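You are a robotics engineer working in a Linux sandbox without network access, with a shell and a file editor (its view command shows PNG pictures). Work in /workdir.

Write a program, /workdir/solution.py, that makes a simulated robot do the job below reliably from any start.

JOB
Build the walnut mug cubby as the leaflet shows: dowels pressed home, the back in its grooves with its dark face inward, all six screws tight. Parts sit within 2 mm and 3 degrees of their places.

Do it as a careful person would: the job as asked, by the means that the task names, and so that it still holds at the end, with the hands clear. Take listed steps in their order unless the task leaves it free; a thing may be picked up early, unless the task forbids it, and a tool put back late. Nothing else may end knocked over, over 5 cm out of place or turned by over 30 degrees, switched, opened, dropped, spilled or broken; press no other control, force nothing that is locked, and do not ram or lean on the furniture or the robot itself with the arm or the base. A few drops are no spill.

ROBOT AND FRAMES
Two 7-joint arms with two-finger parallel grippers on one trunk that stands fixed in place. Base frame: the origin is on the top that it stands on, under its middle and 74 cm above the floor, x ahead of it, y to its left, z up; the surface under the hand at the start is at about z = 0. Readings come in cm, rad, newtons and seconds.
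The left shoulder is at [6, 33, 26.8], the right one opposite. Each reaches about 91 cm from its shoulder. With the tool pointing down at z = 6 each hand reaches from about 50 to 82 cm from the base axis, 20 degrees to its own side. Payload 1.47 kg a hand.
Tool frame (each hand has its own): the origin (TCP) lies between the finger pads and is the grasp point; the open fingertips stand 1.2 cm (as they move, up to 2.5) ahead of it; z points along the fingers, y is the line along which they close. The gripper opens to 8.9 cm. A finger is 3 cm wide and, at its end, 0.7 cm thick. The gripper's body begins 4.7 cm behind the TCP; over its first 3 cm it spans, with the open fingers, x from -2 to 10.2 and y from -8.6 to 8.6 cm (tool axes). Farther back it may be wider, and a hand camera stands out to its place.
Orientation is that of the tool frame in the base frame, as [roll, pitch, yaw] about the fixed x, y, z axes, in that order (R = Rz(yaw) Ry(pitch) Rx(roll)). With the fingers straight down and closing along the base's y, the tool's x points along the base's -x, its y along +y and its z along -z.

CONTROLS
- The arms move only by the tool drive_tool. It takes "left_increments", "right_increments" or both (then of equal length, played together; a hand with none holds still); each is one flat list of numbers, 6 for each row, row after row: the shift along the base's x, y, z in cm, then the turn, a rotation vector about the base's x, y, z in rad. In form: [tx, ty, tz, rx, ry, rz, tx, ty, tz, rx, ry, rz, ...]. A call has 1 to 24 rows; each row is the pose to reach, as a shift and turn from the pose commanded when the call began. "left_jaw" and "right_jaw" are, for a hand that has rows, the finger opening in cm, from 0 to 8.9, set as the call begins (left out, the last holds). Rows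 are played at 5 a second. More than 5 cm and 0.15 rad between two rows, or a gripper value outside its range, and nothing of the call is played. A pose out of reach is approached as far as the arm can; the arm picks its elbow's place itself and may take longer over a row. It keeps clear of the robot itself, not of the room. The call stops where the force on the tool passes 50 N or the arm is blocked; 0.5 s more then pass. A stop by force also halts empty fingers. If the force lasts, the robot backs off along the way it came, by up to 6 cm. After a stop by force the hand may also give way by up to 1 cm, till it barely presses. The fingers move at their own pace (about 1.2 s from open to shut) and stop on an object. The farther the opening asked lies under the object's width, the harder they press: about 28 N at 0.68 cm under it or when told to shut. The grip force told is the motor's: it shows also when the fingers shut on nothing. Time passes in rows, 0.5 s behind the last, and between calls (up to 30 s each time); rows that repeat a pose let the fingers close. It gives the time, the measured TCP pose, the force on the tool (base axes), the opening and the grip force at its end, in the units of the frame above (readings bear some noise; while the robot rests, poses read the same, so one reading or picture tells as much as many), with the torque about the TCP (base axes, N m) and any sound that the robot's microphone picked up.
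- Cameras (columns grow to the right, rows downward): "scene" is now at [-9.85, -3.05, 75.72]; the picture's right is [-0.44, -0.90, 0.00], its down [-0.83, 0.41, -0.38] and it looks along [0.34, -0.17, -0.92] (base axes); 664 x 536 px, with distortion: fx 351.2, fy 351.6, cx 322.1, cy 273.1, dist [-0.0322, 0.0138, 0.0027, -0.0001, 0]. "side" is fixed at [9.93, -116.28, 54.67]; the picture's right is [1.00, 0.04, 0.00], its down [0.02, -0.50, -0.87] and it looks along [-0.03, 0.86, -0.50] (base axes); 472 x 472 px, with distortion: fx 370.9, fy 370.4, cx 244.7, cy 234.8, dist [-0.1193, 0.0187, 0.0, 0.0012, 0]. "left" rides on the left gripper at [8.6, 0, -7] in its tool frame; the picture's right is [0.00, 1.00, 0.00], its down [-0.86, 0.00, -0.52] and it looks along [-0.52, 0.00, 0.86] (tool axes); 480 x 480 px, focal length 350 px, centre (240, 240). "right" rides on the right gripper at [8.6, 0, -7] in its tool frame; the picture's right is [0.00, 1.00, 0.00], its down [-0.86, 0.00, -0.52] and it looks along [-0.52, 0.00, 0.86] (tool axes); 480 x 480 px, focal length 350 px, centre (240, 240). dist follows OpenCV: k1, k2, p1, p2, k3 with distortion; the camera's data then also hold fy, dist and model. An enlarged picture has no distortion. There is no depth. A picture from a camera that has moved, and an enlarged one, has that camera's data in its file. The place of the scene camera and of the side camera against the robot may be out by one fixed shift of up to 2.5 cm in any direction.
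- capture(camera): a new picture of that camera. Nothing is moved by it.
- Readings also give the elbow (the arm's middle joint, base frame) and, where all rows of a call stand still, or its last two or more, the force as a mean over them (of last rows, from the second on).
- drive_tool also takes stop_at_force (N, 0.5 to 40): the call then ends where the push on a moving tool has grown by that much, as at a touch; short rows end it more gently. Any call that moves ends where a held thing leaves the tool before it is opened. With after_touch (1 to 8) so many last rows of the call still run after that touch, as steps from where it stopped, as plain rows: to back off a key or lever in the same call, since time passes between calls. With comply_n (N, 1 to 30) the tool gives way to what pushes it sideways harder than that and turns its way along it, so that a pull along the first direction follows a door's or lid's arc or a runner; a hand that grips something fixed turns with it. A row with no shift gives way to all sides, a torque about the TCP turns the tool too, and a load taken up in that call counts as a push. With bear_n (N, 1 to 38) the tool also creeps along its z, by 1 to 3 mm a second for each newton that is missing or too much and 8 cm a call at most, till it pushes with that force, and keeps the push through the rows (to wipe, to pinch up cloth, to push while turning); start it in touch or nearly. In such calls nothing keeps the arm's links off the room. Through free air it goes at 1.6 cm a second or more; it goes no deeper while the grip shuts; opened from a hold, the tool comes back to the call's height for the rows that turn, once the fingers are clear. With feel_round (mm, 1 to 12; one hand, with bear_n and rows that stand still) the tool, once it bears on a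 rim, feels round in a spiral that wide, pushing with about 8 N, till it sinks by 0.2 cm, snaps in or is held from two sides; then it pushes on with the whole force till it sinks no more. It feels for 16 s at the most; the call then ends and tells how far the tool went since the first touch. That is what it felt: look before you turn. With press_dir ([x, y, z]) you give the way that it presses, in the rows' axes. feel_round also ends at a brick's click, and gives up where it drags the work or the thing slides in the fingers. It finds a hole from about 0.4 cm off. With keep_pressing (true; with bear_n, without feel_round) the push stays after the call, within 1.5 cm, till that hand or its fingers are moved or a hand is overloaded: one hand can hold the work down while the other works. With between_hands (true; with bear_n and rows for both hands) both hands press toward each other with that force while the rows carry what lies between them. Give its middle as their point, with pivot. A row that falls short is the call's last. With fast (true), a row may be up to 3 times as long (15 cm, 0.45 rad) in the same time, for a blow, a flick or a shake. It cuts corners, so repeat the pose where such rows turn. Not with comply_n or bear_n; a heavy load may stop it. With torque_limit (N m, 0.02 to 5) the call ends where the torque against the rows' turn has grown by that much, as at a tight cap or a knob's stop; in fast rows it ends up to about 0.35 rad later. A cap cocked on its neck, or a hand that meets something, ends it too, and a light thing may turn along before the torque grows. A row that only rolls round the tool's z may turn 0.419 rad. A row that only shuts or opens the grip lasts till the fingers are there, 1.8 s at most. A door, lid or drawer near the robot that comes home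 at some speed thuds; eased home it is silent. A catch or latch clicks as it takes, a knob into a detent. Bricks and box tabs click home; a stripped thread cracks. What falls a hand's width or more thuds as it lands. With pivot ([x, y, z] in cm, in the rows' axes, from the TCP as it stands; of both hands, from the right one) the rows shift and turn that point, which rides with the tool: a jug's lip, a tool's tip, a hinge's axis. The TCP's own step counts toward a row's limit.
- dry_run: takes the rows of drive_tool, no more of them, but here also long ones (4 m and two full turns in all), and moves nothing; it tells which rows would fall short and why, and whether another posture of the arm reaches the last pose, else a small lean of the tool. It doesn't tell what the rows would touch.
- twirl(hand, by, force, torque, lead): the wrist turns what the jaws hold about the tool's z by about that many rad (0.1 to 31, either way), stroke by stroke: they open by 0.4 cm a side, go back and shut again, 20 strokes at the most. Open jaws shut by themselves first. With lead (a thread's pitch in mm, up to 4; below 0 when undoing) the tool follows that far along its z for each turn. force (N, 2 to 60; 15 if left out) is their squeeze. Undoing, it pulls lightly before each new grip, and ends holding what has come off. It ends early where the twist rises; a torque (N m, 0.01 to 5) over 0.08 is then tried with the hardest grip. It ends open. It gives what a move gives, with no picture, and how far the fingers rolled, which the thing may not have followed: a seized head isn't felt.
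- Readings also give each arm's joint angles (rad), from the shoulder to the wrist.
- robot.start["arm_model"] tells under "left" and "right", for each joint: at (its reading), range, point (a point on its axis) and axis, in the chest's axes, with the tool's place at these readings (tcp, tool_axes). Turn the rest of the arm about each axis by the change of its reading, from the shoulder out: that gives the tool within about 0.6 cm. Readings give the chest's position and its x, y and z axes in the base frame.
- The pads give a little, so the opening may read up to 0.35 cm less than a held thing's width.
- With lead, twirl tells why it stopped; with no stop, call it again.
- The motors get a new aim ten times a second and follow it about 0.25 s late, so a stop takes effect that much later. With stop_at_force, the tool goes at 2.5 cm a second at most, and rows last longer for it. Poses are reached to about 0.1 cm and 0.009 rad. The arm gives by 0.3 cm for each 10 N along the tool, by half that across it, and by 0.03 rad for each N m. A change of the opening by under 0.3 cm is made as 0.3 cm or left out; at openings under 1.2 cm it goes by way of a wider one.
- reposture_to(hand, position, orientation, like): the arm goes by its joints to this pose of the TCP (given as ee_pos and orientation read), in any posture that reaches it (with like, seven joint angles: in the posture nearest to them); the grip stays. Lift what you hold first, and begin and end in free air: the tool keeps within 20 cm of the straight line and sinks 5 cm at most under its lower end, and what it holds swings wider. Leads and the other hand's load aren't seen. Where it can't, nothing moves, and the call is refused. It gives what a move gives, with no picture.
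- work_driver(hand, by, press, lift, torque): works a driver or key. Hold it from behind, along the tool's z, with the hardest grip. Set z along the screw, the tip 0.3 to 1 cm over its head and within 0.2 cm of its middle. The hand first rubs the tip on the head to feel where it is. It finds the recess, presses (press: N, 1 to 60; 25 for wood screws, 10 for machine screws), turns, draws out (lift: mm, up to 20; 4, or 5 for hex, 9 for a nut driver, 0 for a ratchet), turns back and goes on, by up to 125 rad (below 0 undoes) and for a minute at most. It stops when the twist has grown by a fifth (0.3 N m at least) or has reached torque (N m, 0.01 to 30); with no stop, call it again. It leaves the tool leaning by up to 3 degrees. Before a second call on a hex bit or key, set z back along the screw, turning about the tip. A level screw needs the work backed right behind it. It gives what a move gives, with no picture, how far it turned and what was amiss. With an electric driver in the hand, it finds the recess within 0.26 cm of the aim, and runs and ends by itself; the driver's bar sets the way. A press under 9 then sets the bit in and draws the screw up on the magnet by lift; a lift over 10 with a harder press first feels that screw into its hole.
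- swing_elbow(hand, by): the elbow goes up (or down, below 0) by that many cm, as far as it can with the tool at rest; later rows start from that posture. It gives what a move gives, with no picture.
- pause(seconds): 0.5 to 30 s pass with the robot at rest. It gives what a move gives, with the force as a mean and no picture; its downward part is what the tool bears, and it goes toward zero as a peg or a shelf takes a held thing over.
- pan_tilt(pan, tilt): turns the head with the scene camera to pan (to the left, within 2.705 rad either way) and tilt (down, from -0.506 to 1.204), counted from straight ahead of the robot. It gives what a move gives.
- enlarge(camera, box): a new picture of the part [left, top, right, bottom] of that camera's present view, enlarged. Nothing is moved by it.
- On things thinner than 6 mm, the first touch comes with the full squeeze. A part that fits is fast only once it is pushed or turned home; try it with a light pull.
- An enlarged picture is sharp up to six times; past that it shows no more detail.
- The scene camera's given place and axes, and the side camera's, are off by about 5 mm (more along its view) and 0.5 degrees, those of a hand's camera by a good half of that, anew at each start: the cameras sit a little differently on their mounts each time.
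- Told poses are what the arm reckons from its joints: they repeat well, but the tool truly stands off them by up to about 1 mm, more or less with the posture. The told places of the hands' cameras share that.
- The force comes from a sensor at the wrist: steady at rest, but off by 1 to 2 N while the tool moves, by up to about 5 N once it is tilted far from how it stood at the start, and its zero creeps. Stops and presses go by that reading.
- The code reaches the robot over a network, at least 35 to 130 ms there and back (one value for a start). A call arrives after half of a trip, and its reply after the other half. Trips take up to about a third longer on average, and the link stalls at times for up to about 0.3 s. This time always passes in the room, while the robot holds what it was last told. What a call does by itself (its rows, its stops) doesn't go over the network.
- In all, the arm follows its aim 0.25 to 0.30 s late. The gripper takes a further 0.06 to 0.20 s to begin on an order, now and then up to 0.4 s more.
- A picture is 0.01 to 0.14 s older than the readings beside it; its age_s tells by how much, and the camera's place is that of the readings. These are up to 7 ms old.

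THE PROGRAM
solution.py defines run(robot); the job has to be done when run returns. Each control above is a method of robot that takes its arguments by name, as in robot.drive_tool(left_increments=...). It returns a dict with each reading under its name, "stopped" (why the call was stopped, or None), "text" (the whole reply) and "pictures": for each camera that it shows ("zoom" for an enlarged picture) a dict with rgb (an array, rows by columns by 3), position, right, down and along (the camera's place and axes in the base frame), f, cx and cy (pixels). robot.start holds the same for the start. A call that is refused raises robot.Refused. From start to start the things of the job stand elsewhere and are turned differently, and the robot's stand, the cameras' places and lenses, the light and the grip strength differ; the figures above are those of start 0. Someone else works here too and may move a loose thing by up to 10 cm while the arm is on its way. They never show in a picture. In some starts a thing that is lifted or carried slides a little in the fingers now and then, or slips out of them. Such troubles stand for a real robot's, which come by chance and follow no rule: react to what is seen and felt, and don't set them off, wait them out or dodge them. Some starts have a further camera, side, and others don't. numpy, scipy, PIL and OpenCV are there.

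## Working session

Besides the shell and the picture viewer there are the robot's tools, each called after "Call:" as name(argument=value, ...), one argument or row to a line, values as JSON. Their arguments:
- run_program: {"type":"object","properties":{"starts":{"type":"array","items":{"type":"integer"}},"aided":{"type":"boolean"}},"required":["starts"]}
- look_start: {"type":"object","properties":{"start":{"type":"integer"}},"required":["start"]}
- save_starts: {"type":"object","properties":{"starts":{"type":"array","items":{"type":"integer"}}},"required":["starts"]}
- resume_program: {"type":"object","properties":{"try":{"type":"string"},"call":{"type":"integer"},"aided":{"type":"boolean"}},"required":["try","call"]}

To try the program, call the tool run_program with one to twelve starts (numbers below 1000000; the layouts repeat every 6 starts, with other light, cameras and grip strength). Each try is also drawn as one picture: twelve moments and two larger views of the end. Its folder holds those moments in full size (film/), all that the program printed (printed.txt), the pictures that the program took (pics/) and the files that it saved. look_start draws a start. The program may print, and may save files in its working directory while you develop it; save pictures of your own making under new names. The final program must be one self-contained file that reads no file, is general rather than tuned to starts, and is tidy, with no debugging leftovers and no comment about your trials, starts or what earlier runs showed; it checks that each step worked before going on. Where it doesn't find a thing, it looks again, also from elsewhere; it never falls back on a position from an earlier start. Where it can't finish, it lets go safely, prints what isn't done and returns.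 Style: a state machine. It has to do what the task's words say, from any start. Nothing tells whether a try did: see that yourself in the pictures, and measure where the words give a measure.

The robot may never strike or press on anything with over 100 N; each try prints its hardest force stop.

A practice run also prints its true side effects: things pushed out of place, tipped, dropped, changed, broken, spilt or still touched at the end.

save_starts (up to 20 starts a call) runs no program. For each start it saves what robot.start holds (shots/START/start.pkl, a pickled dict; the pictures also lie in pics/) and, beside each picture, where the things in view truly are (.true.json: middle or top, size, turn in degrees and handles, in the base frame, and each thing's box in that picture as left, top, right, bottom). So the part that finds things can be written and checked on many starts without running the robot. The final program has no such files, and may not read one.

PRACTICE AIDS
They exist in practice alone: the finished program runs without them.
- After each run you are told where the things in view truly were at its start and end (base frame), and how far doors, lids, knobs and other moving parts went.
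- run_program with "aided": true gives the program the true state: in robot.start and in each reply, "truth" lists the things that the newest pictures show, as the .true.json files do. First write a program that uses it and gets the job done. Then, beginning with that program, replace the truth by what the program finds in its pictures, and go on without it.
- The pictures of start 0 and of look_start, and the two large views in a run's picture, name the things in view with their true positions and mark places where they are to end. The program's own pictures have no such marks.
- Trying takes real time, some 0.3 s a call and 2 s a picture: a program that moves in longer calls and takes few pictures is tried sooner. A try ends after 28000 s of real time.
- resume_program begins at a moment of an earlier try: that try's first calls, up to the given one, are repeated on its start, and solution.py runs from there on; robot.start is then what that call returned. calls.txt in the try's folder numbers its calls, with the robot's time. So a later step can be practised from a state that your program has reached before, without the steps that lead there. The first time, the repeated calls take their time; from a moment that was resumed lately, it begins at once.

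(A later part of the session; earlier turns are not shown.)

```bash
cd /workdir/dev; cat kit.py; cat b_vision.py
```

```text
# ---------------------------------------------------------------- the kit
# The cubby's frame lies under the middle of its bottom: x toward its back, y to the left, z up.
# A part's frame lies in its middle, with the axes that it has in the finished cubby.

THICK, HEIGHT = 1.6, 18.3
UPPER = THICK + HEIGHT
HALF = {"bottom": (7.5, 17, 0.8), "left side": (7.5, 0.8, 9.15), "right side": (7.5, 0.8, 9.15),
        "divider": (6.85, 0.8, 9.15), "back": (0.15, 15.9, 9.65), "top": (7.5, 17, 0.8)}
PLACE = {"bottom": (0, 0, 0.8), "left side": (0, 16.2, 10.75), "right side": (0, -16.2, 10.75),
         "divider": (-0.65, 0, 10.75), "back": (6.57, 0, 10.75), "top": (0, 0, 20.7)}
HOLES = {part: [(x, PLACE[part][1], THICK) for x in (-4.8, 3.5)] for part in ("left side", "right side", "divider")}

# The rack's frame: x along its boards, y across them, z up from the table.
SLOT = {"back": -11.15, "right side": -6.0, "divider": -0.5, "left side": 5.0, "top": 11.0}
RACK_FLOOR = 0.8


def in_rack(part, slot=None):
    """The pose of a part in the rack's frame."""
    axes = {"back": np.c_[Y, -X, Z], "top": np.c_[Z, -X, -Y]}.get(part, np.c_[Z, -Y, X])
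    return pose((0, SLOT[slot or part], RACK_FLOOR + (np.abs(axes) @ HALF[part])[2]), axes)


RACK_BASE = [(pose((0, 0, 0.4)), (7, 14.5, 0.4))] + [(pose((x, 0, 2)), (1.5, 14.5, 2)) for x in (-5.5, 5.5)]
STAND = (pose((0, 0, 1.55)), (3, 9, 1.55))
BLOCK = (pose((0, 0, 3.5)), (3.5, 9.5, 3.5))
DRIVER = (pose((0, 0, 15.9)), (2.1, 2.1, 6.7))
LEAFLET = [(x, y, z) for x, z in ((-9.65, 0), (9.65, 0), (0, 26.5)) for y in (-21, 21)]
LEAFLET_STEPS = [(pose((0, 0, z + 3.3)), (9.65 * (1 - z / 26.5), 21, 3.3)) for z in (0, 6.6, 13.2, 19.9)]
STAND_PINS = (pose((0, 0, 3.8)), (1.9, 7.9, 0.7))
BLOCK_TOOLS = (pose((0, 0, 13.3)), (2, 6.5, 6.5))
HOLE_RADIUS = 0.39
PINS = [(x, y) for x in (-1.5, 1.5) for y in (-7.5, -4.5, -1.5, 1.5, 4.5, 7.5)]
SCREW_HEAD, DOWEL_TOP = 3.95, 4.5
DOWEL, DOWEL_HOME, DOWEL_HALF = 3.0, 3.5, (0.4, 0.4, 1.5)

# The tool's pose from a dowel's middle: it leans, so that the arm also reaches the holes near its own base.
DOWEL_GRIP = aimed((0, 0, 0.5), turn(rad(15) * Y) @ -Z, X) @ pose((-0.6, 0, -TIP))

# The tool's poses from a board's frame: in the rack, at the dowel end, and at the upper end.
RACK_GRIP = {"left side": aimed((6.5, 0, 1.5), -X, Z), "right side": aimed((8.1, 0, 1.5), -X, Z),
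             "divider": aimed((6.3, 0, 1.5), -X, Z), "back": aimed((0, 0, 8.3), -Z, -Y), "top": aimed((6.2, 0, 0), -X, -Y)}
FOOT_GRIP = aimed((-1, 0, -7.65), Z, -X)
HEAD_GRIP = aimed((0.3, 0, 7.6), -Z, X)
TOP_SPREAD = (0.5, 0.1, 0.5, 0.03, 0.05, 0.02)

# Postures, high over the table, by which the wrist that holds the top turns round without its weight twisting it.
WRIST_TURN = [(0.9, -0.5, 0, 1.3, 0.2, 2.2, 2.4), (1.5, -0.4, 0, 1.5, -0.5, 1.8, -0.4),
              (1.4, -0.3, 0, 1.6, -1.8, 1.0, -0.1), (0.9, -0.4, 0, 1.9, -2.5, 1.1, 0.4)]

DRIVER_TOP, DRIVER_TIP = 22.6, 0.6
DRIVER_GRIP = aimed((0, 0, DRIVER_TOP - 3.3), -Z, X)
SCREW, HEAD_RADIUS, TOP = 3.5, 0.4, UPPER + THICK
SCREW_HOLES = [(x, y, TOP) for y in (16.2, -16.2, 0) for x in (-4.8, 3.5)]
PICKED_UP = SCREW_HEAD + 1.75

BLOCK_TOP, BLOCK_HOLE = 7.0, 0.55

# As seen by the hand's camera, in rad: from the end of the driver's bar to its bit. When that end is seen to shift,
# the driver has slid along the fingers or tilted between them, and its bit has gone by so many cm for each rad.
BAR_TO_BIT, SLIDE_PER_SHIFT, TILT_PER_SHIFT = (0.004, -0.075), -60, np.array([(0, -35), (33, 0), (0, 0)])

# ---------------------------------------------------------------- seeing

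class View:
    """A picture of a hand's camera, with the camera's pose and the tool's. Colours count from the table's."""

    def __init__(self, picture, camera_error, table_colour, opening):
        axes = nearest_rotation(np.c_[picture["right"], picture["down"], picture["along"]])
        self.picture, self.told = picture, pose(picture["position"], axes)
        self.T, self.tool = self.told @ camera_error, self.told @ inverse(MOUNT)
        self.f, self.centre = picture["f"], np.array([picture["cx"], picture["cy"]], float)
        self.rgb = cv2.GaussianBlur(np.asarray(picture["rgb"], np.float32), (0, 0), 0.8)
        self.size = np.array(self.rgb.shape[1::-1])
        colour = self.rgb / table_colour * np.mean(table_colour) + 12
        self.grey = colour.mean(2)
        self.red, self.yellow = np.moveaxis(np.log(colour[..., :2] / colour[..., 1:]), 2, 0)
        self.unwooden = 2.5 * (colour[..., 1] - colour[..., 0])
        reach = TIP - 1.3 * (opening / WIDE_OPEN) ** 2
        self.fingers = [(self.tool @ pose((0, s * (opening / 2 + 0.8), reach - 4)), (1.8, 0.95, 4.2)) for s in (-1, 1)]

    def pixels(self, in_camera):
        return self.centre + self.f * in_camera[..., :2] / np.maximum(in_camera[..., 2:], 0.1)

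    def project(self, points):
        return self.pixels(apply(inverse(self.T), points))

    def inside(self, pixels, border=3):
        return ((pixels > border) & (pixels < self.size - 1 - border)).all(-1)

    def at_height(self, pixels, z):
        rays = np.concatenate([(pixels - self.centre) / self.f, np.ones(np.shape(pixels)[:-1] + (1,))], -1)
        rays = rays @ self.T[:3, :3].T
        return self.T[:3, 3] + rays * ((z - self.T[2, 3]) / np.minimum(rays[..., 2], -1e-3))[..., None]

    def meets(self, points, boxes):
        """How far before each point, in cm, the line of sight through it first meets one of the boxes."""
        before = np.full(len(points), -np.inf)
        for T, half in boxes:
            eye = apply(inverse(T), self.T[:3, 3])
            ray = apply(inverse(T), points) - eye + 1e-9
            a, b = (np.negative(half) - eye) / ray, (np.array(half) - eye) / ray
            enter, leave = np.minimum(a, b).max(-1), np.maximum(a, b).min(-1)
            hit = (enter < leave) & (leave > 0)
            before = np.maximum(before, np.where(hit, (1 - enter) * np.linalg.norm(ray, axis=-1), -np.inf))
        return before

    def sees(self, points, boxes=()):
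        """Which points lie in the picture and are hidden neither by the fingers nor by these boxes."""
        return self.inside(self.project(points)) & (self.meets(points, [*self.fingers, *boxes]) < 0.25)


def table_colour(views):
    """The commonest colour in the middle of the table."""
    points = np.mgrid[0:60, -36:36, 0:1].reshape(3, -1).T.astype(float)
    colours = np.concatenate([view.rgb[tuple(view.project(points[view.sees(points)]).astype(int).T[::-1])]
                              for view in views])
    colours = np.log(colours + 1)
    middle = np.median(colours, 0)
    for spread in (0.3, 0.15, 0.08):
        off = colours - middle
        middle = colours[np.abs(off - 0.7 * off.mean(1, keepdims=True)).max(1) < spread].mean(0)
    return np.exp(middle)


def corners(T, half):
    return apply(T, np.mgrid[-1:2:2, -1:2:2, -1:2:2].reshape(3, -1).T * half)


def is_wood(view):
    return view.red > 0.1


def is_pale_wood(view):
    return (view.red > 0.08) & (view.yellow > 0.08) & (view.grey > 0.4 * np.percentile(view.grey, 70))


def is_yellow(view):
    return view.yellow > 0.65


def is_not_table(view):
    return np.hypot(cv2.blur(view.red, (5, 5)), cv2.blur(view.yellow, (5, 5))) > 0.04


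# For each thing: its colour, the bounds of x and y, the turns and the spacing to try, and the least score to accept.
SEARCH = {"rack": (is_wood, (10, -90), (50, 90), range(-36, 37, 12), 5.0, 0.65),
          "cubby": (is_wood, (10, -70), (50, 70), (-30, 0, 30), 4.0, 0.7),
          "driver": (is_yellow, (0, -95), (60, 95), (0,), 2.5, 0.35),
          "block": (is_wood, (0, -95), (60, 95), range(-60, 91, 30), 2.5, 0.55),
          "stand": (is_pale_wood, (-3, -95), (50, 95), range(-60, 91, 30), 2.5, 0.6),
          "leaflet": (is_not_table, (38, -60), (72, 60), (-20, 0, 20), 6.0, 0.3)}


class Silhouettes:
    """Finds where on the table a thing stands by laying its shape over the patches of its colour."""

    SHRINK = 3

    def __init__(self, views, colour, solids, hiders=()):
        self.views, self.solids = views, [np.array(solid, float) for solid in solids]
        self.middle = np.concatenate(self.solids).mean(0)
        self.masks = [cv2.resize(colour(view).astype(np.float32), tuple(view.size // self.SHRINK),
                                 interpolation=cv2.INTER_AREA) for view in views]
        self.clear = [1 - self.draw(view, [corners(*box) for box in (*view.fingers, *hiders)]) for view in views]

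    def draw(self, view, solids):
        canvas = np.zeros(view.size[::-1] // self.SHRINK, np.uint8)
        for solid in solids:
            outline = cv2.convexHull(np.clip((view.project(solid) / self.SHRINK - 0.5) * 8, -3e4, 3e4).astype(np.int32))
            cv2.fillConvexPoly(canvas, outline, 1, shift=3)
        return canvas

    def score(self, place):
        """The share of the colour inside the shape, less its share in a band around it."""
        T, sums = flat(*place), np.zeros(4)
        solids = [apply(T, solid) for solid in self.solids]
        for view, mask, clear in zip(self.views, self.masks, self.clear):
            if view.inside(view.project(apply(T, self.middle)), -0.25 * view.size[0]):
                shape = self.draw(view, solids)
                band = (cv2.dilate(shape, np.ones((7, 7))) - shape) & clear
                shape &= clear
                sums += [cv2.mean(mask, shape)[0] * shape.sum(), shape.sum(), cv2.mean(mask, band)[0] * band.sum(), band.sum()]
        return sums[0] / (sums[1] + 15) - (sums[2] + 10) / (sums[3] + 20)

    def find(self, low, high, yaws, spacing):
        """The best pose with x and y between these bounds, and its score."""
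        grid = np.mgrid[low[0]:high[0]:spacing, low[1]:high[1]:spacing, 0:1].reshape(3, -1).T
        probes = grid + (0, 0, self.middle[2])
        hits, misses = np.zeros((2, len(grid)))
        for view, mask in zip(self.views, self.masks):
            seen = view.sees(probes)
            on = sample(cv2.dilate(mask, np.ones((3, 3))), view.project(probes) / self.SHRINK) > 0.5
            hits, misses = hits + (seen & on), misses + (seen & ~on)
        places = [(x, y, yaw) for x, y, _ in grid[hits > 2 * misses] for yaw in yaws]
        if not places:
            return None, 0.0
        best = [self.climb(np.array(place), spacing / 2) for place in sorted(places, key=self.score)[-3:]]
        score, place = max(best, key=lambda found: found[0])
        return flat(*place), score

    def climb(self, place, step):
        score, size = self.score(place), np.linalg.norm(np.ptp(np.concatenate(self.solids), axis=0)[:2]) / 2
        while step > 0.15:
            tries = place + step * np.mgrid[-1:2, -1:2, -1:2].reshape(3, -1).T * (1, 1, 1 / size)
            scores = [self.score(p) for p in tries]
            if max(scores) > score:
                score, place = max(scores), tries[int(np.argmax(scores))]
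            else:
                step /= 2
        return score, place


def sample(image, pixels):
    return ndimage.map_coordinates(image, [pixels[..., 1] - 0.5, pixels[..., 0] - 0.5], order=1, mode="nearest")


RING = 16


def box_outline(T, half, eye, rounding, spacing=0.4):
    """Rows (point, direction, way out) along the rounded edges of a box that bound it as seen from the eye."""
    facing, core = apply(inverse(T), eye), np.array(half) - rounding
    rows = [np.zeros((0, 3, 3))]
    for axis in range(3):
        a, b = (axis + 1) % 3, (axis + 2) % 3
        reach = max(core[axis] - 0.18, 0)
        for sa, sb in ((1, 1), (1, -1), (-1, 1), (-1, -1)):
            first, second = sa * facing[a] > core[a], sb * facing[b] > core[b]
            if first != second:
                edge = np.zeros((max(int(2 * reach / spacing) + 1, 8 * (reach > 0)), 3, 3))
                edge[:, 0, axis], edge[:, 1, axis] = np.linspace(-reach, reach, len(edge)), 1
                edge[:, 0, a], edge[:, 0, b] = sa * core[a], sb * core[b]
                out = unit(np.cross(edge[0, 1], edge[0, 0] - facing))
                edge[:, 2] = out * np.sign(sa * out[a] + sb * out[b])
                edge[:, 0] += rounding * edge[:, 2]
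                rows.append(edge)
    rows = np.concatenate(rows) @ T[:3, :3].T
    rows[:, 0] += T[:3, 3]
    return rows


def ring_outline(centres, radius):
    """The same for level circles."""
    angles = np.linspace(0, 2 * np.pi, RING, endpoint=False)
    out = np.c_[np.cos(angles), np.sin(angles), 0 * angles]
    rows = [np.stack([c + radius * out, np.cross(Z, out), out], 1) for c in np.reshape(centres, (-1, 3))]
    return np.concatenate([np.zeros((0, 3, 3)), *rows])


class Sighting:
    """The edges of one rigid thing in one view: the outline of its boxes, or else its round spots.

    `place` gives the thing's pose from the numbers that are sought. The image is lower inside the edges."""

    def __init__(self, view, place, boxes=(), hiders=(), rings=None, image=None, camera=None, rounding=0.12):
        self.view, self.place, self.boxes, self.hiders, self.rings = view, place, boxes, hiders, rings
        self.image = image if image is not None else view.unwooden if rings is None else view.grey
        self.camera = camera or (lambda numbers: view.T)
        self.rounding = rounding

    def in_camera(self, numbers, points):
        return apply(inverse(self.camera(numbers)) @ self.place(numbers), points)

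    def visible(self, T):
        """The edge rows that are in sight; of an outline, those that have no other box right beside them."""
        view, solids = self.view, [*self.hiders, *((T @ B, half) for B, half in self.boxes)]
        if self.rings is not None:
            seen = view.sees(apply(T, self.rings[:, 0]), solids)
            return self.rings[np.repeat(seen.reshape(-1, RING).all(1), RING)]
        eye = apply(inverse(T), view.T[:3, 3])
        rows = np.concatenate([box_outline(B, half, eye, self.rounding) for B, half in self.boxes])
        free = [np.isinf(view.meets(apply(T, rows[:, 0] + (gap + 0.42 * self.rounding) * rows[:, 2]), solids))
                for gap in (0.03, 0.25)]
        return rows[view.sees(apply(T, rows[:, 0]), self.hiders) & free[0] & free[1]]

    def search(self, numbers, reach):
        """Looks for each edge point within `reach` cm across the edge."""
        view, rows = self.view, self.visible(self.place(numbers))
        reach = reach if self.rings is None else min(reach, 0.5)
        points = self.in_camera(numbers, rows[:, 0])
        pixels = view.pixels(points)
        along, out = (view.pixels(self.in_camera(numbers, rows[:, 0] + 0.05 * rows[:, k])) - pixels for k in (1, 2))
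        along /= np.linalg.norm(along, axis=1, keepdims=True) + 1e-9
        normal = along[:, ::-1] * (1, -1)
        normal *= np.sign((normal * out).sum(1))[:, None]
        scale = points[:, 2] / view.f
        span = int(np.clip(reach / np.median(scale), 2, 70)) + 2 if len(rows) else 2
        offsets = np.arange(-span, span + 1)
        grid = pixels[:, None] + offsets[:, None] * normal[:, None]
        profile = np.mean([sample(self.image, grid + s * along[:, None]) for s in (-1.5, 0, 1.5)], 0)
        rise = ndimage.gaussian_filter1d(profile, 0.8, axis=1, order=1, mode="nearest") * view.inside(grid, 1)
        peaks = (rise[:, 1:-1] >= rise[:, :-2]) & (rise[:, 1:-1] > rise[:, 2:])
        best = 1 + np.argmax(peaks * rise[:, 1:-1] * (1 - 0.4 * np.abs(offsets[1:-1]) / span), 1)
        before, top, after = (rise[np.arange(len(rows)), best + k] for k in (-1, 0, 1))
        found = (top > 2) & (top >= np.maximum(before, after)) & (top > before + after - top)
        offset = offsets[best] + 0.5 * (before - after) / np.minimum(before - 2 * top + after, -1e-9)
        if self.rings is not None and len(rows):
            swell = np.median((offset * scale).reshape(-1, 2, RING // 2).mean(1), 1)
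            offset -= np.repeat(np.clip(swell, -0.08, 0.08), RING) / scale
        self.expected, self.points = len(rows), rows[found, 0]
        self.normal, self.scale = normal[found], scale[found]
        self.target = (pixels + offset[:, None] * normal)[found]

    def misfit(self, numbers):
        """How far, in cm, each edge point that was found lies from the model; the last number is the blur's share."""
        pixels = self.view.pixels(self.in_camera(numbers, self.points))
        blur = numbers[-1] * (self.rings is None)
        return (((pixels - self.target) * self.normal).sum(1) - blur) * self.scale

    def support(self, numbers, tolerance=0.05):
        close = np.abs(self.misfit(numbers)) < np.maximum(tolerance, 0.8 * self.scale)
        return close.sum() / max(self.expected, 1)


class Fit:
    """The numbers that lay the models of some sightings best onto their pictures."""

    def __init__(self, sightings, spread, reach):
        spread = np.r_[spread, 0.3]
        numbers = np.zeros(len(spread))
        for reach in [*np.geomspace(reach, 0.15, int(np.log(reach / 0.15) / 0.5) + 2), 0.15]:
            for sighting in sightings:
                sighting.search(numbers, reach)
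            for _ in range(4):
                misfit = self.misfit(sightings, numbers)
                noise = np.maximum(reach / 5, 0.5 * np.concatenate([s.scale for s in sightings]))
                weight = 0.5 / (noise * (1 + (misfit / noise) ** 2) ** 0.7)
                J = np.stack([self.misfit(sightings, numbers + 1e-3 * d) - misfit for d in np.diag(spread)], 1) * 1e3
                J *= weight[:, None]
                information = J.T @ J + np.eye(len(spread))
                numbers = numbers - spread * np.linalg.solve(information, J.T @ (weight * misfit) + numbers / spread)
        self.sightings, self.solution, self.numbers = sightings, numbers, numbers[:-1]
        self.doubt = (np.sqrt(np.diag(np.linalg.inv(information))) * spread)[:-1]
        self.supports = [s.support(numbers) for s in sightings]
        self.support = np.average(self.supports, weights=[s.expected + 1e-9 for s in sightings])

    def share(self, tolerance):
        """The share of the edge points in sight that lie within this distance of the model."""
        for sighting in self.sightings:
            sighting.search(self.solution, 2 * tolerance)
        close = sum(s.support(self.solution, tolerance) * s.expected for s in self.sightings)
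        return close / max(sum(s.expected for s in self.sightings), 20)

    @staticmethod
    def misfit(sightings, numbers):
        return np.concatenate([s.misfit(numbers) for s in sightings])


def dowel_slide(view, T):
    """How much lower than the pose T says the end of a held dowel is seen."""
    slide = np.arange(-0.8, 1.6, 0.02)
    end = np.outer(slide + DOWEL / 2 + 0.12, -Z)
    yellow = np.mean([sample(view.yellow, view.project(apply(T, end + y * Y))) for y in (-0.1, 0, 0.1)], 0)
    fall = -ndimage.gaussian_filter1d(yellow, 4, order=1, mode="nearest") / 0.02
    log("dowel slide", slide[np.argmax(fall)], fall.max())
    return slide[np.argmax(fall)] if fall.max() > 0.35 else 0.0


def bar_end(view):
    """The direction from the camera, as right and down over ahead, to the green end of the driver's bar."""
    rows, columns = np.nonzero(ndimage.binary_opening(view.red < -0.3, iterations=2))
    if len(rows) < 20:
        raise Trouble("the driver isn't seen in the hand")
    middle = np.median(columns)
    return (np.array([middle + 0.5, rows[np.abs(columns - middle) < 0.008 * view.f].min(initial=FRAME)]) - view.centre) / view.f


def screw_hangs(view, tip):
    """Whether a steel shank, bluer than what lies beside it, is seen under the bit."""
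    line = tip + np.outer(np.linspace(1.2, 2.9, 12), Z)
    across = np.array([sample(view.yellow, view.project(apply(view.tool, line + y * Y))) for y in (-0.6, -0.12, 0, 0.12, 0.6)])
    log("shank", np.median(across[[0, 4]].min(0) - across[1:4].min(0)))
    return np.median(across[[0, 4]].min(0) - across[1:4].min(0)) > 0.05


def spot_offset(view, point, radius, image):
    """How far from a point a round spot is seen, which is lower in the image than what is around it; or None."""
    rim = Sighting(view, lambda n: pose((*n[:2], 0)), rings=ring_outline(point, radius), image=image)
    fit = Fit([rim], (0.2, 0.2), 0.5)
    log("spot", fit.numbers, fit.support, rim.expected)
    return np.r_[fit.numbers, 0] if fit.support > 0.6 else None


def screw_head(view, point):
    return spot_offset(view, point, HEAD_RADIUS, 100 * view.red)


def bit_point(view, distance):
    """The ray to the point of the driver's bit, which mirrors what lies behind it a little darker."""
    scale = view.f / distance
    across, down = np.meshgrid(*[np.arange(-int(0.55 * scale), int(0.55 * scale) + 1) / scale] * 2)
    depth = np.minimum((down + 0.045 - np.abs(across)) * 0.7, 0.27 - np.abs(across))
    inner, outer = (depth > 0) & (depth < 0.1), (depth < 0) & (depth > -0.1)
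    contrast = cv2.filter2D(np.log(view.grey), -1, outer / outer.sum() - inner / inner.sum())
    rays = (np.moveaxis(np.mgrid[:view.size[1], :view.size[0]][::-1], 0, -1) + 0.5 - view.centre) / view.f
    contrast[np.abs(rays - bar_end(view) - BAR_TO_BIT).max(-1) > 0.45 / distance] = 0
    log("bit", contrast.max(), rays.reshape(-1, 2)[np.argmax(contrast)] - bar_end(view))
    if contrast.max() < 0.02:
        raise Trouble("the driver's bit isn't seen")
    return view.T[:3, :3] @ np.r_[rays.reshape(-1, 2)[np.argmax(contrast)], 1]
```

```bash
cd /workdir/dev; cat c_table.py; cat xp.py; cat brief.sh last.sh
```

```text
# ---------------------------------------------------------------- the things on the table

class Table:
    """What is known of the things on the table, and the ways to look for them.

    The main hand is the one before which the kit lies; the other one is the far hand."""

    def __init__(self, robot):
        self.cell = Cell(robot)
        self.main, self.far = self.cell.hands
        self.place = {}
        self.racked, self.built, self.filled = list(SLOT), ["bottom"], []

    def shapes(self, thing):
        """The boxes that a thing consists of, in its own frame."""
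        if thing == "rack":
            return RACK_BASE + [(in_rack(part), HALF[part]) for part in self.racked]
        if thing == "cubby":
            return [(pose(PLACE[part]), HALF[part]) for part in self.built]
        return {"stand": [STAND], "block": [BLOCK], "driver": [DRIVER], "leaflet": LEAFLET_STEPS}[thing]

    def boxes(self, *things):
        return [(self.place[thing] @ T, half) for thing in things if thing in self.place for T, half in self.shapes(thing)]

    def loads(self):
        return [(hand.T @ hand.held[0], hand.held[1]) for hand in self.cell.hands if hand.held]

    def hiders(self, *but):
        return self.boxes(*(thing for thing in self.place if thing not in ("leaflet", *but)))

    def note(self, thing, T=None):
        """Keeps where a thing stands, for the arms to stay clear of it."""
        self.place[thing] = T = self.place[thing] if T is None else T
        extra = {"stand": [STAND_PINS], "block": [BLOCK_TOOLS]}.get(thing, [])
        self.cell.boxes[thing] = self.boxes(thing) + [(T @ B, half) for B, half in extra]

    def add_part(self, part):
        self.built.append(part)
        self.note("cubby")

    def search(self, thing, views, near=None, within=13.0):
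        """Looks for a thing's shape in the views, all over the table or near a point; tells whether it is there."""
        colour, low, high, yaws, spacing, least = SEARCH[thing]
        if near is not None:
            low, high = near[:2] - within, near[:2] + within
        solids = [LEAFLET] if thing == "leaflet" else [corners(*box) for box in self.shapes(thing)]
        hiders = self.boxes(*(other for other in ("rack", "driver") if other != thing)) + self.loads()
        hiders += self.boxes("block") if thing == "stand" else []
        T, score = Silhouettes(views, colour, solids, hiders).find(low, high, rad(yaws), spacing)
        log("search", thing, T, score)
        if score > least:
            self.note(thing, T)
        return score > least

    def sightings(self, thing, view, camera=None):
        """A thing's outline, and the cubby's free holes; the numbers are its shift and turn on the table."""
        T, hiders, shapes = self.place[thing], self.hiders(thing) + self.loads(), self.shapes(thing)
        if thing == "rack" and "back" in self.racked:  # the thin back may lean in its slot
            B, half = shapes.pop(len(RACK_BASE) + self.racked.index("back"))
            hiders.append((T @ B, np.add(half, (0.8, 0, 0))))
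        holes = SCREW_HOLES if "top" in self.built else [hole for part in HOLES for hole in HOLES[part]]
        holes = [hole for hole in holes if hole not in self.filled and thing == "cubby"]
        return [Sighting(view, lambda n: T @ flat(*n[:3]), shapes, hiders, rings, camera=camera)
                for rings in [None] + [ring_outline(holes, HOLE_RADIUS)] * bool(holes)]

    def track(self, thing, view):
        """Makes a thing's place exact; tells whether it stands about where it stood."""
        fit = Fit(self.sightings(thing, view), (0.5, 0.5, 0.03), 1.0)
        share = fit.share(0.25 if thing == "rack" else 0.1)
        log("track", thing, fit.numbers * (1, 1, 57.3), "share", share, fit.supports, "doubt", fit.doubt)
        if share < (0.5 if thing == "rack" else 0.6) or fit.doubt[:2].max() > 0.12:
            return False
        self.note(thing, self.place[thing] @ flat(*fit.numbers))
        return True

    def find(self, thing):
        """Looks for a thing from high above, from several places if need be."""
        hand, middle = self.main, self.place[thing][:3, 3]
        for offset in ((0, 0), (8, 8), (8, -8)):
            eye = np.r_[np.array([max(middle[0], 26), middle[1]]) + offset, 52 + 6 * ("top" in self.built)]
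            hand.travel(viewpoint(eye, middle, X))
            view = hand.look()
            if self.track(thing, view) or (self.search(thing, [view], middle) and self.track(thing, view)):
                return view
        raise Trouble(f"the {thing} is not to be seen")

    def find_driver(self):
        """Finds the middle and the turn of the driver's square upper end, from straight above."""
        hand = self.main
        for _ in range(4):
            T = self.place["driver"]
            hand.travel(viewpoint(T[:3, 3] + 50 * Z, T[:3, 3], X))
            view = hand.look(apply(T, (0, 0, DRIVER_TOP)), 6)
            patches = cv2.findContours(is_yellow(view).astype(np.uint8), cv2.RETR_EXTERNAL, cv2.CHAIN_APPROX_NONE)[0]
            outline = max(patches, key=cv2.contourArea, default=np.zeros((1, 1, 2)))[:, 0] + 0.5
            middle, size, angle = cv2.minAreaRect(view.at_height(outline, DRIVER_TOP - 0.5)[:, :2].astype(np.float32))
            log("driver", middle, size, angle)
            if np.abs(np.subtract(size, 4.2)).max() < 0.35:
                self.note("driver", flat(*middle, yaw_of(T) + wrap(4 * (rad(angle) - yaw_of(T))) / 4))
                return
            if not self.search("driver", [hand.look()], T[:3, 3]):
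                break
        raise Trouble("the driver is not to be seen")

    def approach(self, thing, options, above):
        """Takes the main hand over the best of some poses in a thing's frame and looks; gives that pose and the view."""
        hand = self.main
        for _ in range(4):
            targets = [self.place[thing] @ option for option in options]
            best = hand.choose([[drawn_back(T, above), T] for T in targets])
            hand.travel(drawn_back(targets[best], above), targets[best])
            view = hand.look()
            if not self.track(thing, view):
                self.find(thing)
            elif np.linalg.norm((self.place[thing] @ options[best] - targets[best])[:3, 3]) < 1.2:
                return self.place[thing] @ options[best], view
        raise Trouble(f"the {thing} doesn't keep its place")

    def outward(self, thing, point, count):
        """Headings in a thing's frame, those first that point away from the main arm's base."""
        away = np.array(point[:2]) - apply(inverse(self.place[thing]), self.main.base)[:2]
        return sorted(np.arange(count) * 2 * np.pi / count, key=lambda h: -away @ (np.cos(h), np.sin(h)))

    def watch(self, hand, target, eyes):
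        """Takes a hand's camera to one of some eyes, with their upward sides; y counts toward the main arm's side."""
        T = self.place["cubby"] @ np.diag((1, self.main.side, 1, 1))
        options = [viewpoint(apply(T, eye), apply(T, target), T[:3, :3] @ up) for eye, up in eyes]
        hand.travel(options[hand.choose([[option] for option in options])])

    def park(self, hand):
        """Takes a hand up and away, with its arm's broad shoulder turned from where the other one works."""
        away = np.array((24, 8 * hand.side, 0) if hand is self.main else (-12, 41 * hand.side, 0))
        posture = hand.travel(aimed(hand.base + away + 47 * Z, -Z, away))
        if abs(hand.q[0] - posture[0]) > 0.2:
            hand.reposture(posture)

    def building_site(self):
        """Where both arms can work on the cubby and nothing stands in its way."""
        side, others = self.main.side, self.boxes("rack", "block", "stand", "leaflet")
        rim = np.array([(x, y, 1) for x in np.linspace(-7.5, 7.5, 5) for y in np.linspace(-17, 17, 9)])

        def cost(T):
            gap = min(box_distance(apply(T, rim), B, half).min() for B, half in others)
            return np.hypot(T[0, 3] - 28.5, (T[1, 3] - 24 * side) / 1.5) + 2 * max(3.8 - gap, 0)

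        return min((flat(x, y * side, rad(4) * side) for x in np.arange(25, 30, 0.5) for y in range(19, 30)), key=cost)

    def locate_in_rack(self, part, view):
        """The pose of one board in the rack, where it has some play."""
        rack, slot = self.place["rack"], pose((0, SLOT[part], 2))
        others = [(rack @ B, half) for B, half in RACK_BASE + [(in_rack(p), HALF[p]) for p in self.racked if p != part]]
        board = Sighting(view, lambda n: rack @ slot @ moved(np.eye(4), n[:6]) @ inverse(slot) @ in_rack(part),
                         [(np.eye(4), HALF[part])], others + self.boxes("cubby"))
        fit = Fit([board], (0.5, 0.15, 0.05, 0.03, 0.002, 0.015), 1.3)
        log("in rack", part, fit.numbers, fit.support, fit.share(0.1), fit.doubt)
        if fit.share(0.1) < 0.5:
            raise Trouble(f"the {part} isn't seen in the rack")
        return board.place(fit.numbers)

    def measure_held(self, holder, views):
        """Finds how a board lies in a hand, which these views show."""
        (T, half), tool = holder.held, holder.tool_in(views[0])
        best, found = 0.6, None
        for reach, slide, twist in [(2.0, 0.4, 0)] + [(3.5, 1.5, twist) for twist in (0, 0.2, -0.2, 0.4, -0.4, 0.6, -0.6)]:
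            B = pose(R=turn(twist * Y)) @ T
            sightings = [Sighting(view, lambda n: tool @ moved(np.eye(4), n[:6]) @ B, [(np.eye(4), half)], self.hiders())
                         for view in views]
            fit = Fit(sightings, (slide, 0.15, slide, 0.015, 0.08, 0.008), reach)
            share = fit.share(0.08)
            log("held", holder.name, twist, fit.numbers, "share", share, fit.support, "doubt", fit.doubt)
            if share > best:
                best, found = share, moved(np.eye(4), fit.numbers) @ B
            if best > 0.75:
                break
        if found is None:
            raise Trouble(f"the board isn't seen in the {holder.name} hand")
        holder.carry(found, half)
        if np.linalg.norm((found - T)[:3, 3]) > 3:
            raise Trouble(f"the board has shifted in the {holder.name} hand")

    def measure_over(self, holder, spread, reach, cubby_spread=(0.2, 0.2, 0.006)):
        """The other hand's camera sees how a board lies in the holder's fingers; gives its pose in the cubby's frame."""
        T, tool, (B, half), view = self.place["cubby"], holder.T, holder.held, holder.other.look()
        gripper = [(tool @ pose((0, 0, -3)), (1.7, 2.3, 5.7)), (tool @ pose((0, 0, -12)), (6, 6, 8))]
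        mount = np.repeat((0.3, 0.006), 3) * (1 if holder is self.main else 0.1)

        def camera(n):
            return view.T @ moved(np.eye(4), n[9:15])

        board = Sighting(view, lambda n: tool @ moved(np.eye(4), n[:6]) @ B, [(np.eye(4), half)],
                         self.hiders("driver") + gripper, camera=camera)
        cubby = Sighting(view, lambda n: T @ flat(*n[6:9]), self.shapes("cubby"),
                         self.hiders("cubby", "driver") + self.loads() + gripper, camera=camera)
        fit = Fit([board, cubby], (*spread, *cubby_spread, *mount), reach)
        relative = inverse(cubby.place(fit.numbers)) @ board.place(fit.numbers)
        log("over", fit.numbers[:9], fit.supports, cubby.expected, relative, fit.doubt[:9])
        if fit.supports[0] < 0.5 or (fit.supports[1] < 0.5 and cubby.expected > 20 and cubby_spread[0] > 0.01):
            raise Trouble("the board isn't seen over the cubby")
        holder.carry(moved(np.eye(4), fit.numbers[:6]) @ B, half)
        self.note("cubby", cubby.place(fit.numbers))
        return relative

    def measure_laid_top(self):
        """The shift and turn by which the loose top lies off the uprights, as seen from behind and from one end."""
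        T, views = self.place["cubby"], []
        for eyes in ([((22, 10, 45), X)], [((0, 25, 48), Y), ((4, 25, 48), X)]):
            self.watch(self.main, (0, 0, 15), eyes)
            views.append(self.main.look())
        *frame, top = self.shapes("cubby")
        sightings = [Sighting(view, place, boxes, self.hiders("cubby") + [(T @ B, half) for B, half in rest])
                     for view in views for place, boxes, rest in ((lambda n: T @ flat(*n[:3]), frame, [top]),
                                                                  (lambda n: T @ flat(*n[:3]) @ flat(*n[3:6]), [top], frame))]
        fit = Fit(sightings, (0.3, 0.3, 0.01, 0.5, 0.5, 0.02), 1.5)
        log("laid top", fit.numbers, fit.supports, fit.doubt)
        if fit.share(0.15) < 0.6:
            raise Trouble("the top isn't seen on the cubby")
        self.note("cubby", T @ flat(*fit.numbers[:3]))
        return fit.numbers[3:]

import pickle, time, os, traceback
from PIL import Image
np.set_printoptions(precision=3, suppress=True, linewidth=200)
CALLS = [0]; LOG = []; JOB = [None]
class Rob:
    def __init__(s, r): s.r = r; s.start = dict(r.start); s.start.setdefault('arm_model', MODEL); s.Refused = r.Refused
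    def __getattr__(s, n):
        def f(**k):
            try: r = getattr(s.r, n)(**k)
            except s.r.Refused as e:
                log('REFUSED', n, e); raise
            CALLS[0] += 1
            if r.get('sound') or r.get('heard'): log('SOUND', r.get('sound'), r.get('heard'))
            if r.get('stopped') and 'changed by as' not in r['stopped']: log('STOP', n, r['stopped'][:200], r['left_wrist_force'], r['right_wrist_force'])
            return r
        return f
def fmt(v):
    if isinstance(v, np.ndarray) and v.shape == (4, 4):
        if abs(v[2, 2] - 1) < 1e-9: return '(%.2f %.2f %.2f | %.2f)' % (*v[:3, 3], np.degrees(yaw_of(v)))
        return '(%.2f %.2f %.2f | %.2f %.2f %.2f)' % (*v[:3, 3], *np.degrees(turn_vector(v[:3, :3])))
    if isinstance(v, (float, np.floating)): return '%.3g' % v
    if isinstance(v, (list, tuple)) and v and isinstance(v[0], (float, np.floating)): return str(np.array(v))
    return str(v)
def log(*a):
    line = '[%d %.0f] ' % (CALLS[0], JOB[0].cell.reply.get('clock', 0) if JOB[0] else 0) + ' '.join(fmt(v) for v in a)
    with open('log.txt', 'a') as f: f.write(line + '\n')
def say(h, tag=''):
    r = h.cell.reply; n = h.name
    log(tag, 'p', h.T[:3, 3], 'F', r[n + '_wrist_force'], 'M', r[n + '_ft_torque'], 'open', r[n + '_opening'], r[n + '_grasp_force'], {k: str(v)[:300 if k != 'stopped' else 70] for k, v in r.items() if not k.startswith(('left', 'right', 'chest', 'head', 'text', 'truth', 'pictures', 'stopped in', 'stops so', 'clock')) and v})
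def shot(c, cam, name, at=None, size=None):
    r = c.call('capture', camera=cam); p = r['pictures'][cam]
    if at is not None:
        v = np.array(at) - p['position']; d = v @ p['along']
        u, w = p['cx'] + p['f'] * (v @ p['right']) / d, p['cy'] + p['f'] * (v @ p['down']) / d; s = size * p['f'] / d / 2
        H, W = p['rgb'].shape[:2]; s = min(s, min(H, W) / 2 - 1); u = np.clip(u, s, W - s); w = np.clip(w, s, H - s)
        r = c.call('enlarge', camera=cam, box=[int(u - s), int(w - s), int(u + s), int(w + s)]); p = r['pictures']['zoom']
    Image.fromarray(p['rgb']).save(name + '.png')
    return r
def tr(r, name, near=None, d=3):
    for t in r.get('truth', []):
        if name in t['name'] and (near is None or np.linalg.norm(np.array(t['centre']) - near) < d): log('   truth', t['name'], t['centre'], t.get('yaw'), t.get('tilt'), t.get('foot_top_z'))
_look = Hand.look
def _lk(s, *a, **k):
    v = _look(s, *a, **k); os.makedirs('v', exist_ok=True); v.call = CALLS[0]
    pickle.dump(((v.picture, s.camera_error, s.table_colour, s.opening), freeze(JOB[0])), open('v/%04d.pkl' % CALLS[0], 'wb')); return v
Hand.look = _lk
_sweep = Hand.sweep
def _sw(s, goal):
    r = _sweep(s, goal)
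    if not r: log('sweep', s.name, r, 'want', goal.round(2), 'got', s.q.round(2), s.cell.reply.get('stopped'))
    return r
Hand.sweep = _sw
def freeze(j):
    d = {k: v for k, v in j.__dict__.items() if k not in ('cell', 'main', 'far', 'survey')}
    return pickle.dumps(dict(job=d, main=j.main.name, boxes=j.cell.boxes, calls=CALLS[0], reply={k: v for k, v in j.cell.reply.items() if k != 'pictures'},
        hands=[{k: v for k, v in h.__dict__.items() if k not in ('cell', 'arm')} for h in j.cell.hands]))
def thaw(j, blob):
    d = pickle.loads(blob); j.__dict__.update(d['job']); j.cell.boxes = d['boxes']; j.cell.boxes['wall'] = WALL; CALLS[0] = d['calls']
    for h, v in zip(j.cell.hands, d['hands']): h.__dict__.update(v)
    j.main, j.far = j.cell.hands if d['main'] == 'left' else j.cell.hands[::-1]
    return d
def keep(j, name):
    log('KEEP', name); open('state_%s.pkl' % name, 'wb').write(freeze(j))
RESUME = [None]
_init = Job.__init__
def _ini(s, robot):
    JOB[0] = None; _init(s, Rob(robot)); JOB[0] = s
    if RESUME[0]:
        blob = open('/workdir/runs/' + RESUME[0][0], 'rb').read(); thaw(s, blob); s.visits.clear(); s.survey = getattr(s, RESUME[0][1])
Job.__init__ = _ini
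_enter = Job.enter
T0 = time.time()
def _en(s, state):
    log('STATE', state.__name__, s.part, s.hole, 'real %d' % (time.time() - T0))
    os.makedirs('s', exist_ok=True); open('s/%04d_%s.pkl' % (CALLS[0], state.__name__), 'wb').write(freeze(s))
    return _enter(s, state)
Job.enter = _en
#!/bin/bash
# brief.sh [run] : the notable lines of a try
cd /workdir/runs; d=$(ls -d ${1:-[0-9]}*|tail -1); echo $d
grep -E 'TROUBLE|REFUSED|STOP|SOUND|sweep|felt|search' $d/log.txt | grep -vE '^\[2[0-9] [0-9]*\] search|STOP work_driver' | cut -c1-${2:-200} | head -40
grep STATE $d/log.txt | tail -1; tail -4 $d/printed.txt | cut -c1-300
#!/bin/bash
cd /workdir/runs; d=$(ls -d [0-9]*|tail -1); echo $d; grep -v '^\[[0-9 ]*\]    press' $d/log.txt | cut -c1-${2:-220} | tail -${1:-40}; tail -5 $d/printed.txt | cut -c1-300
```

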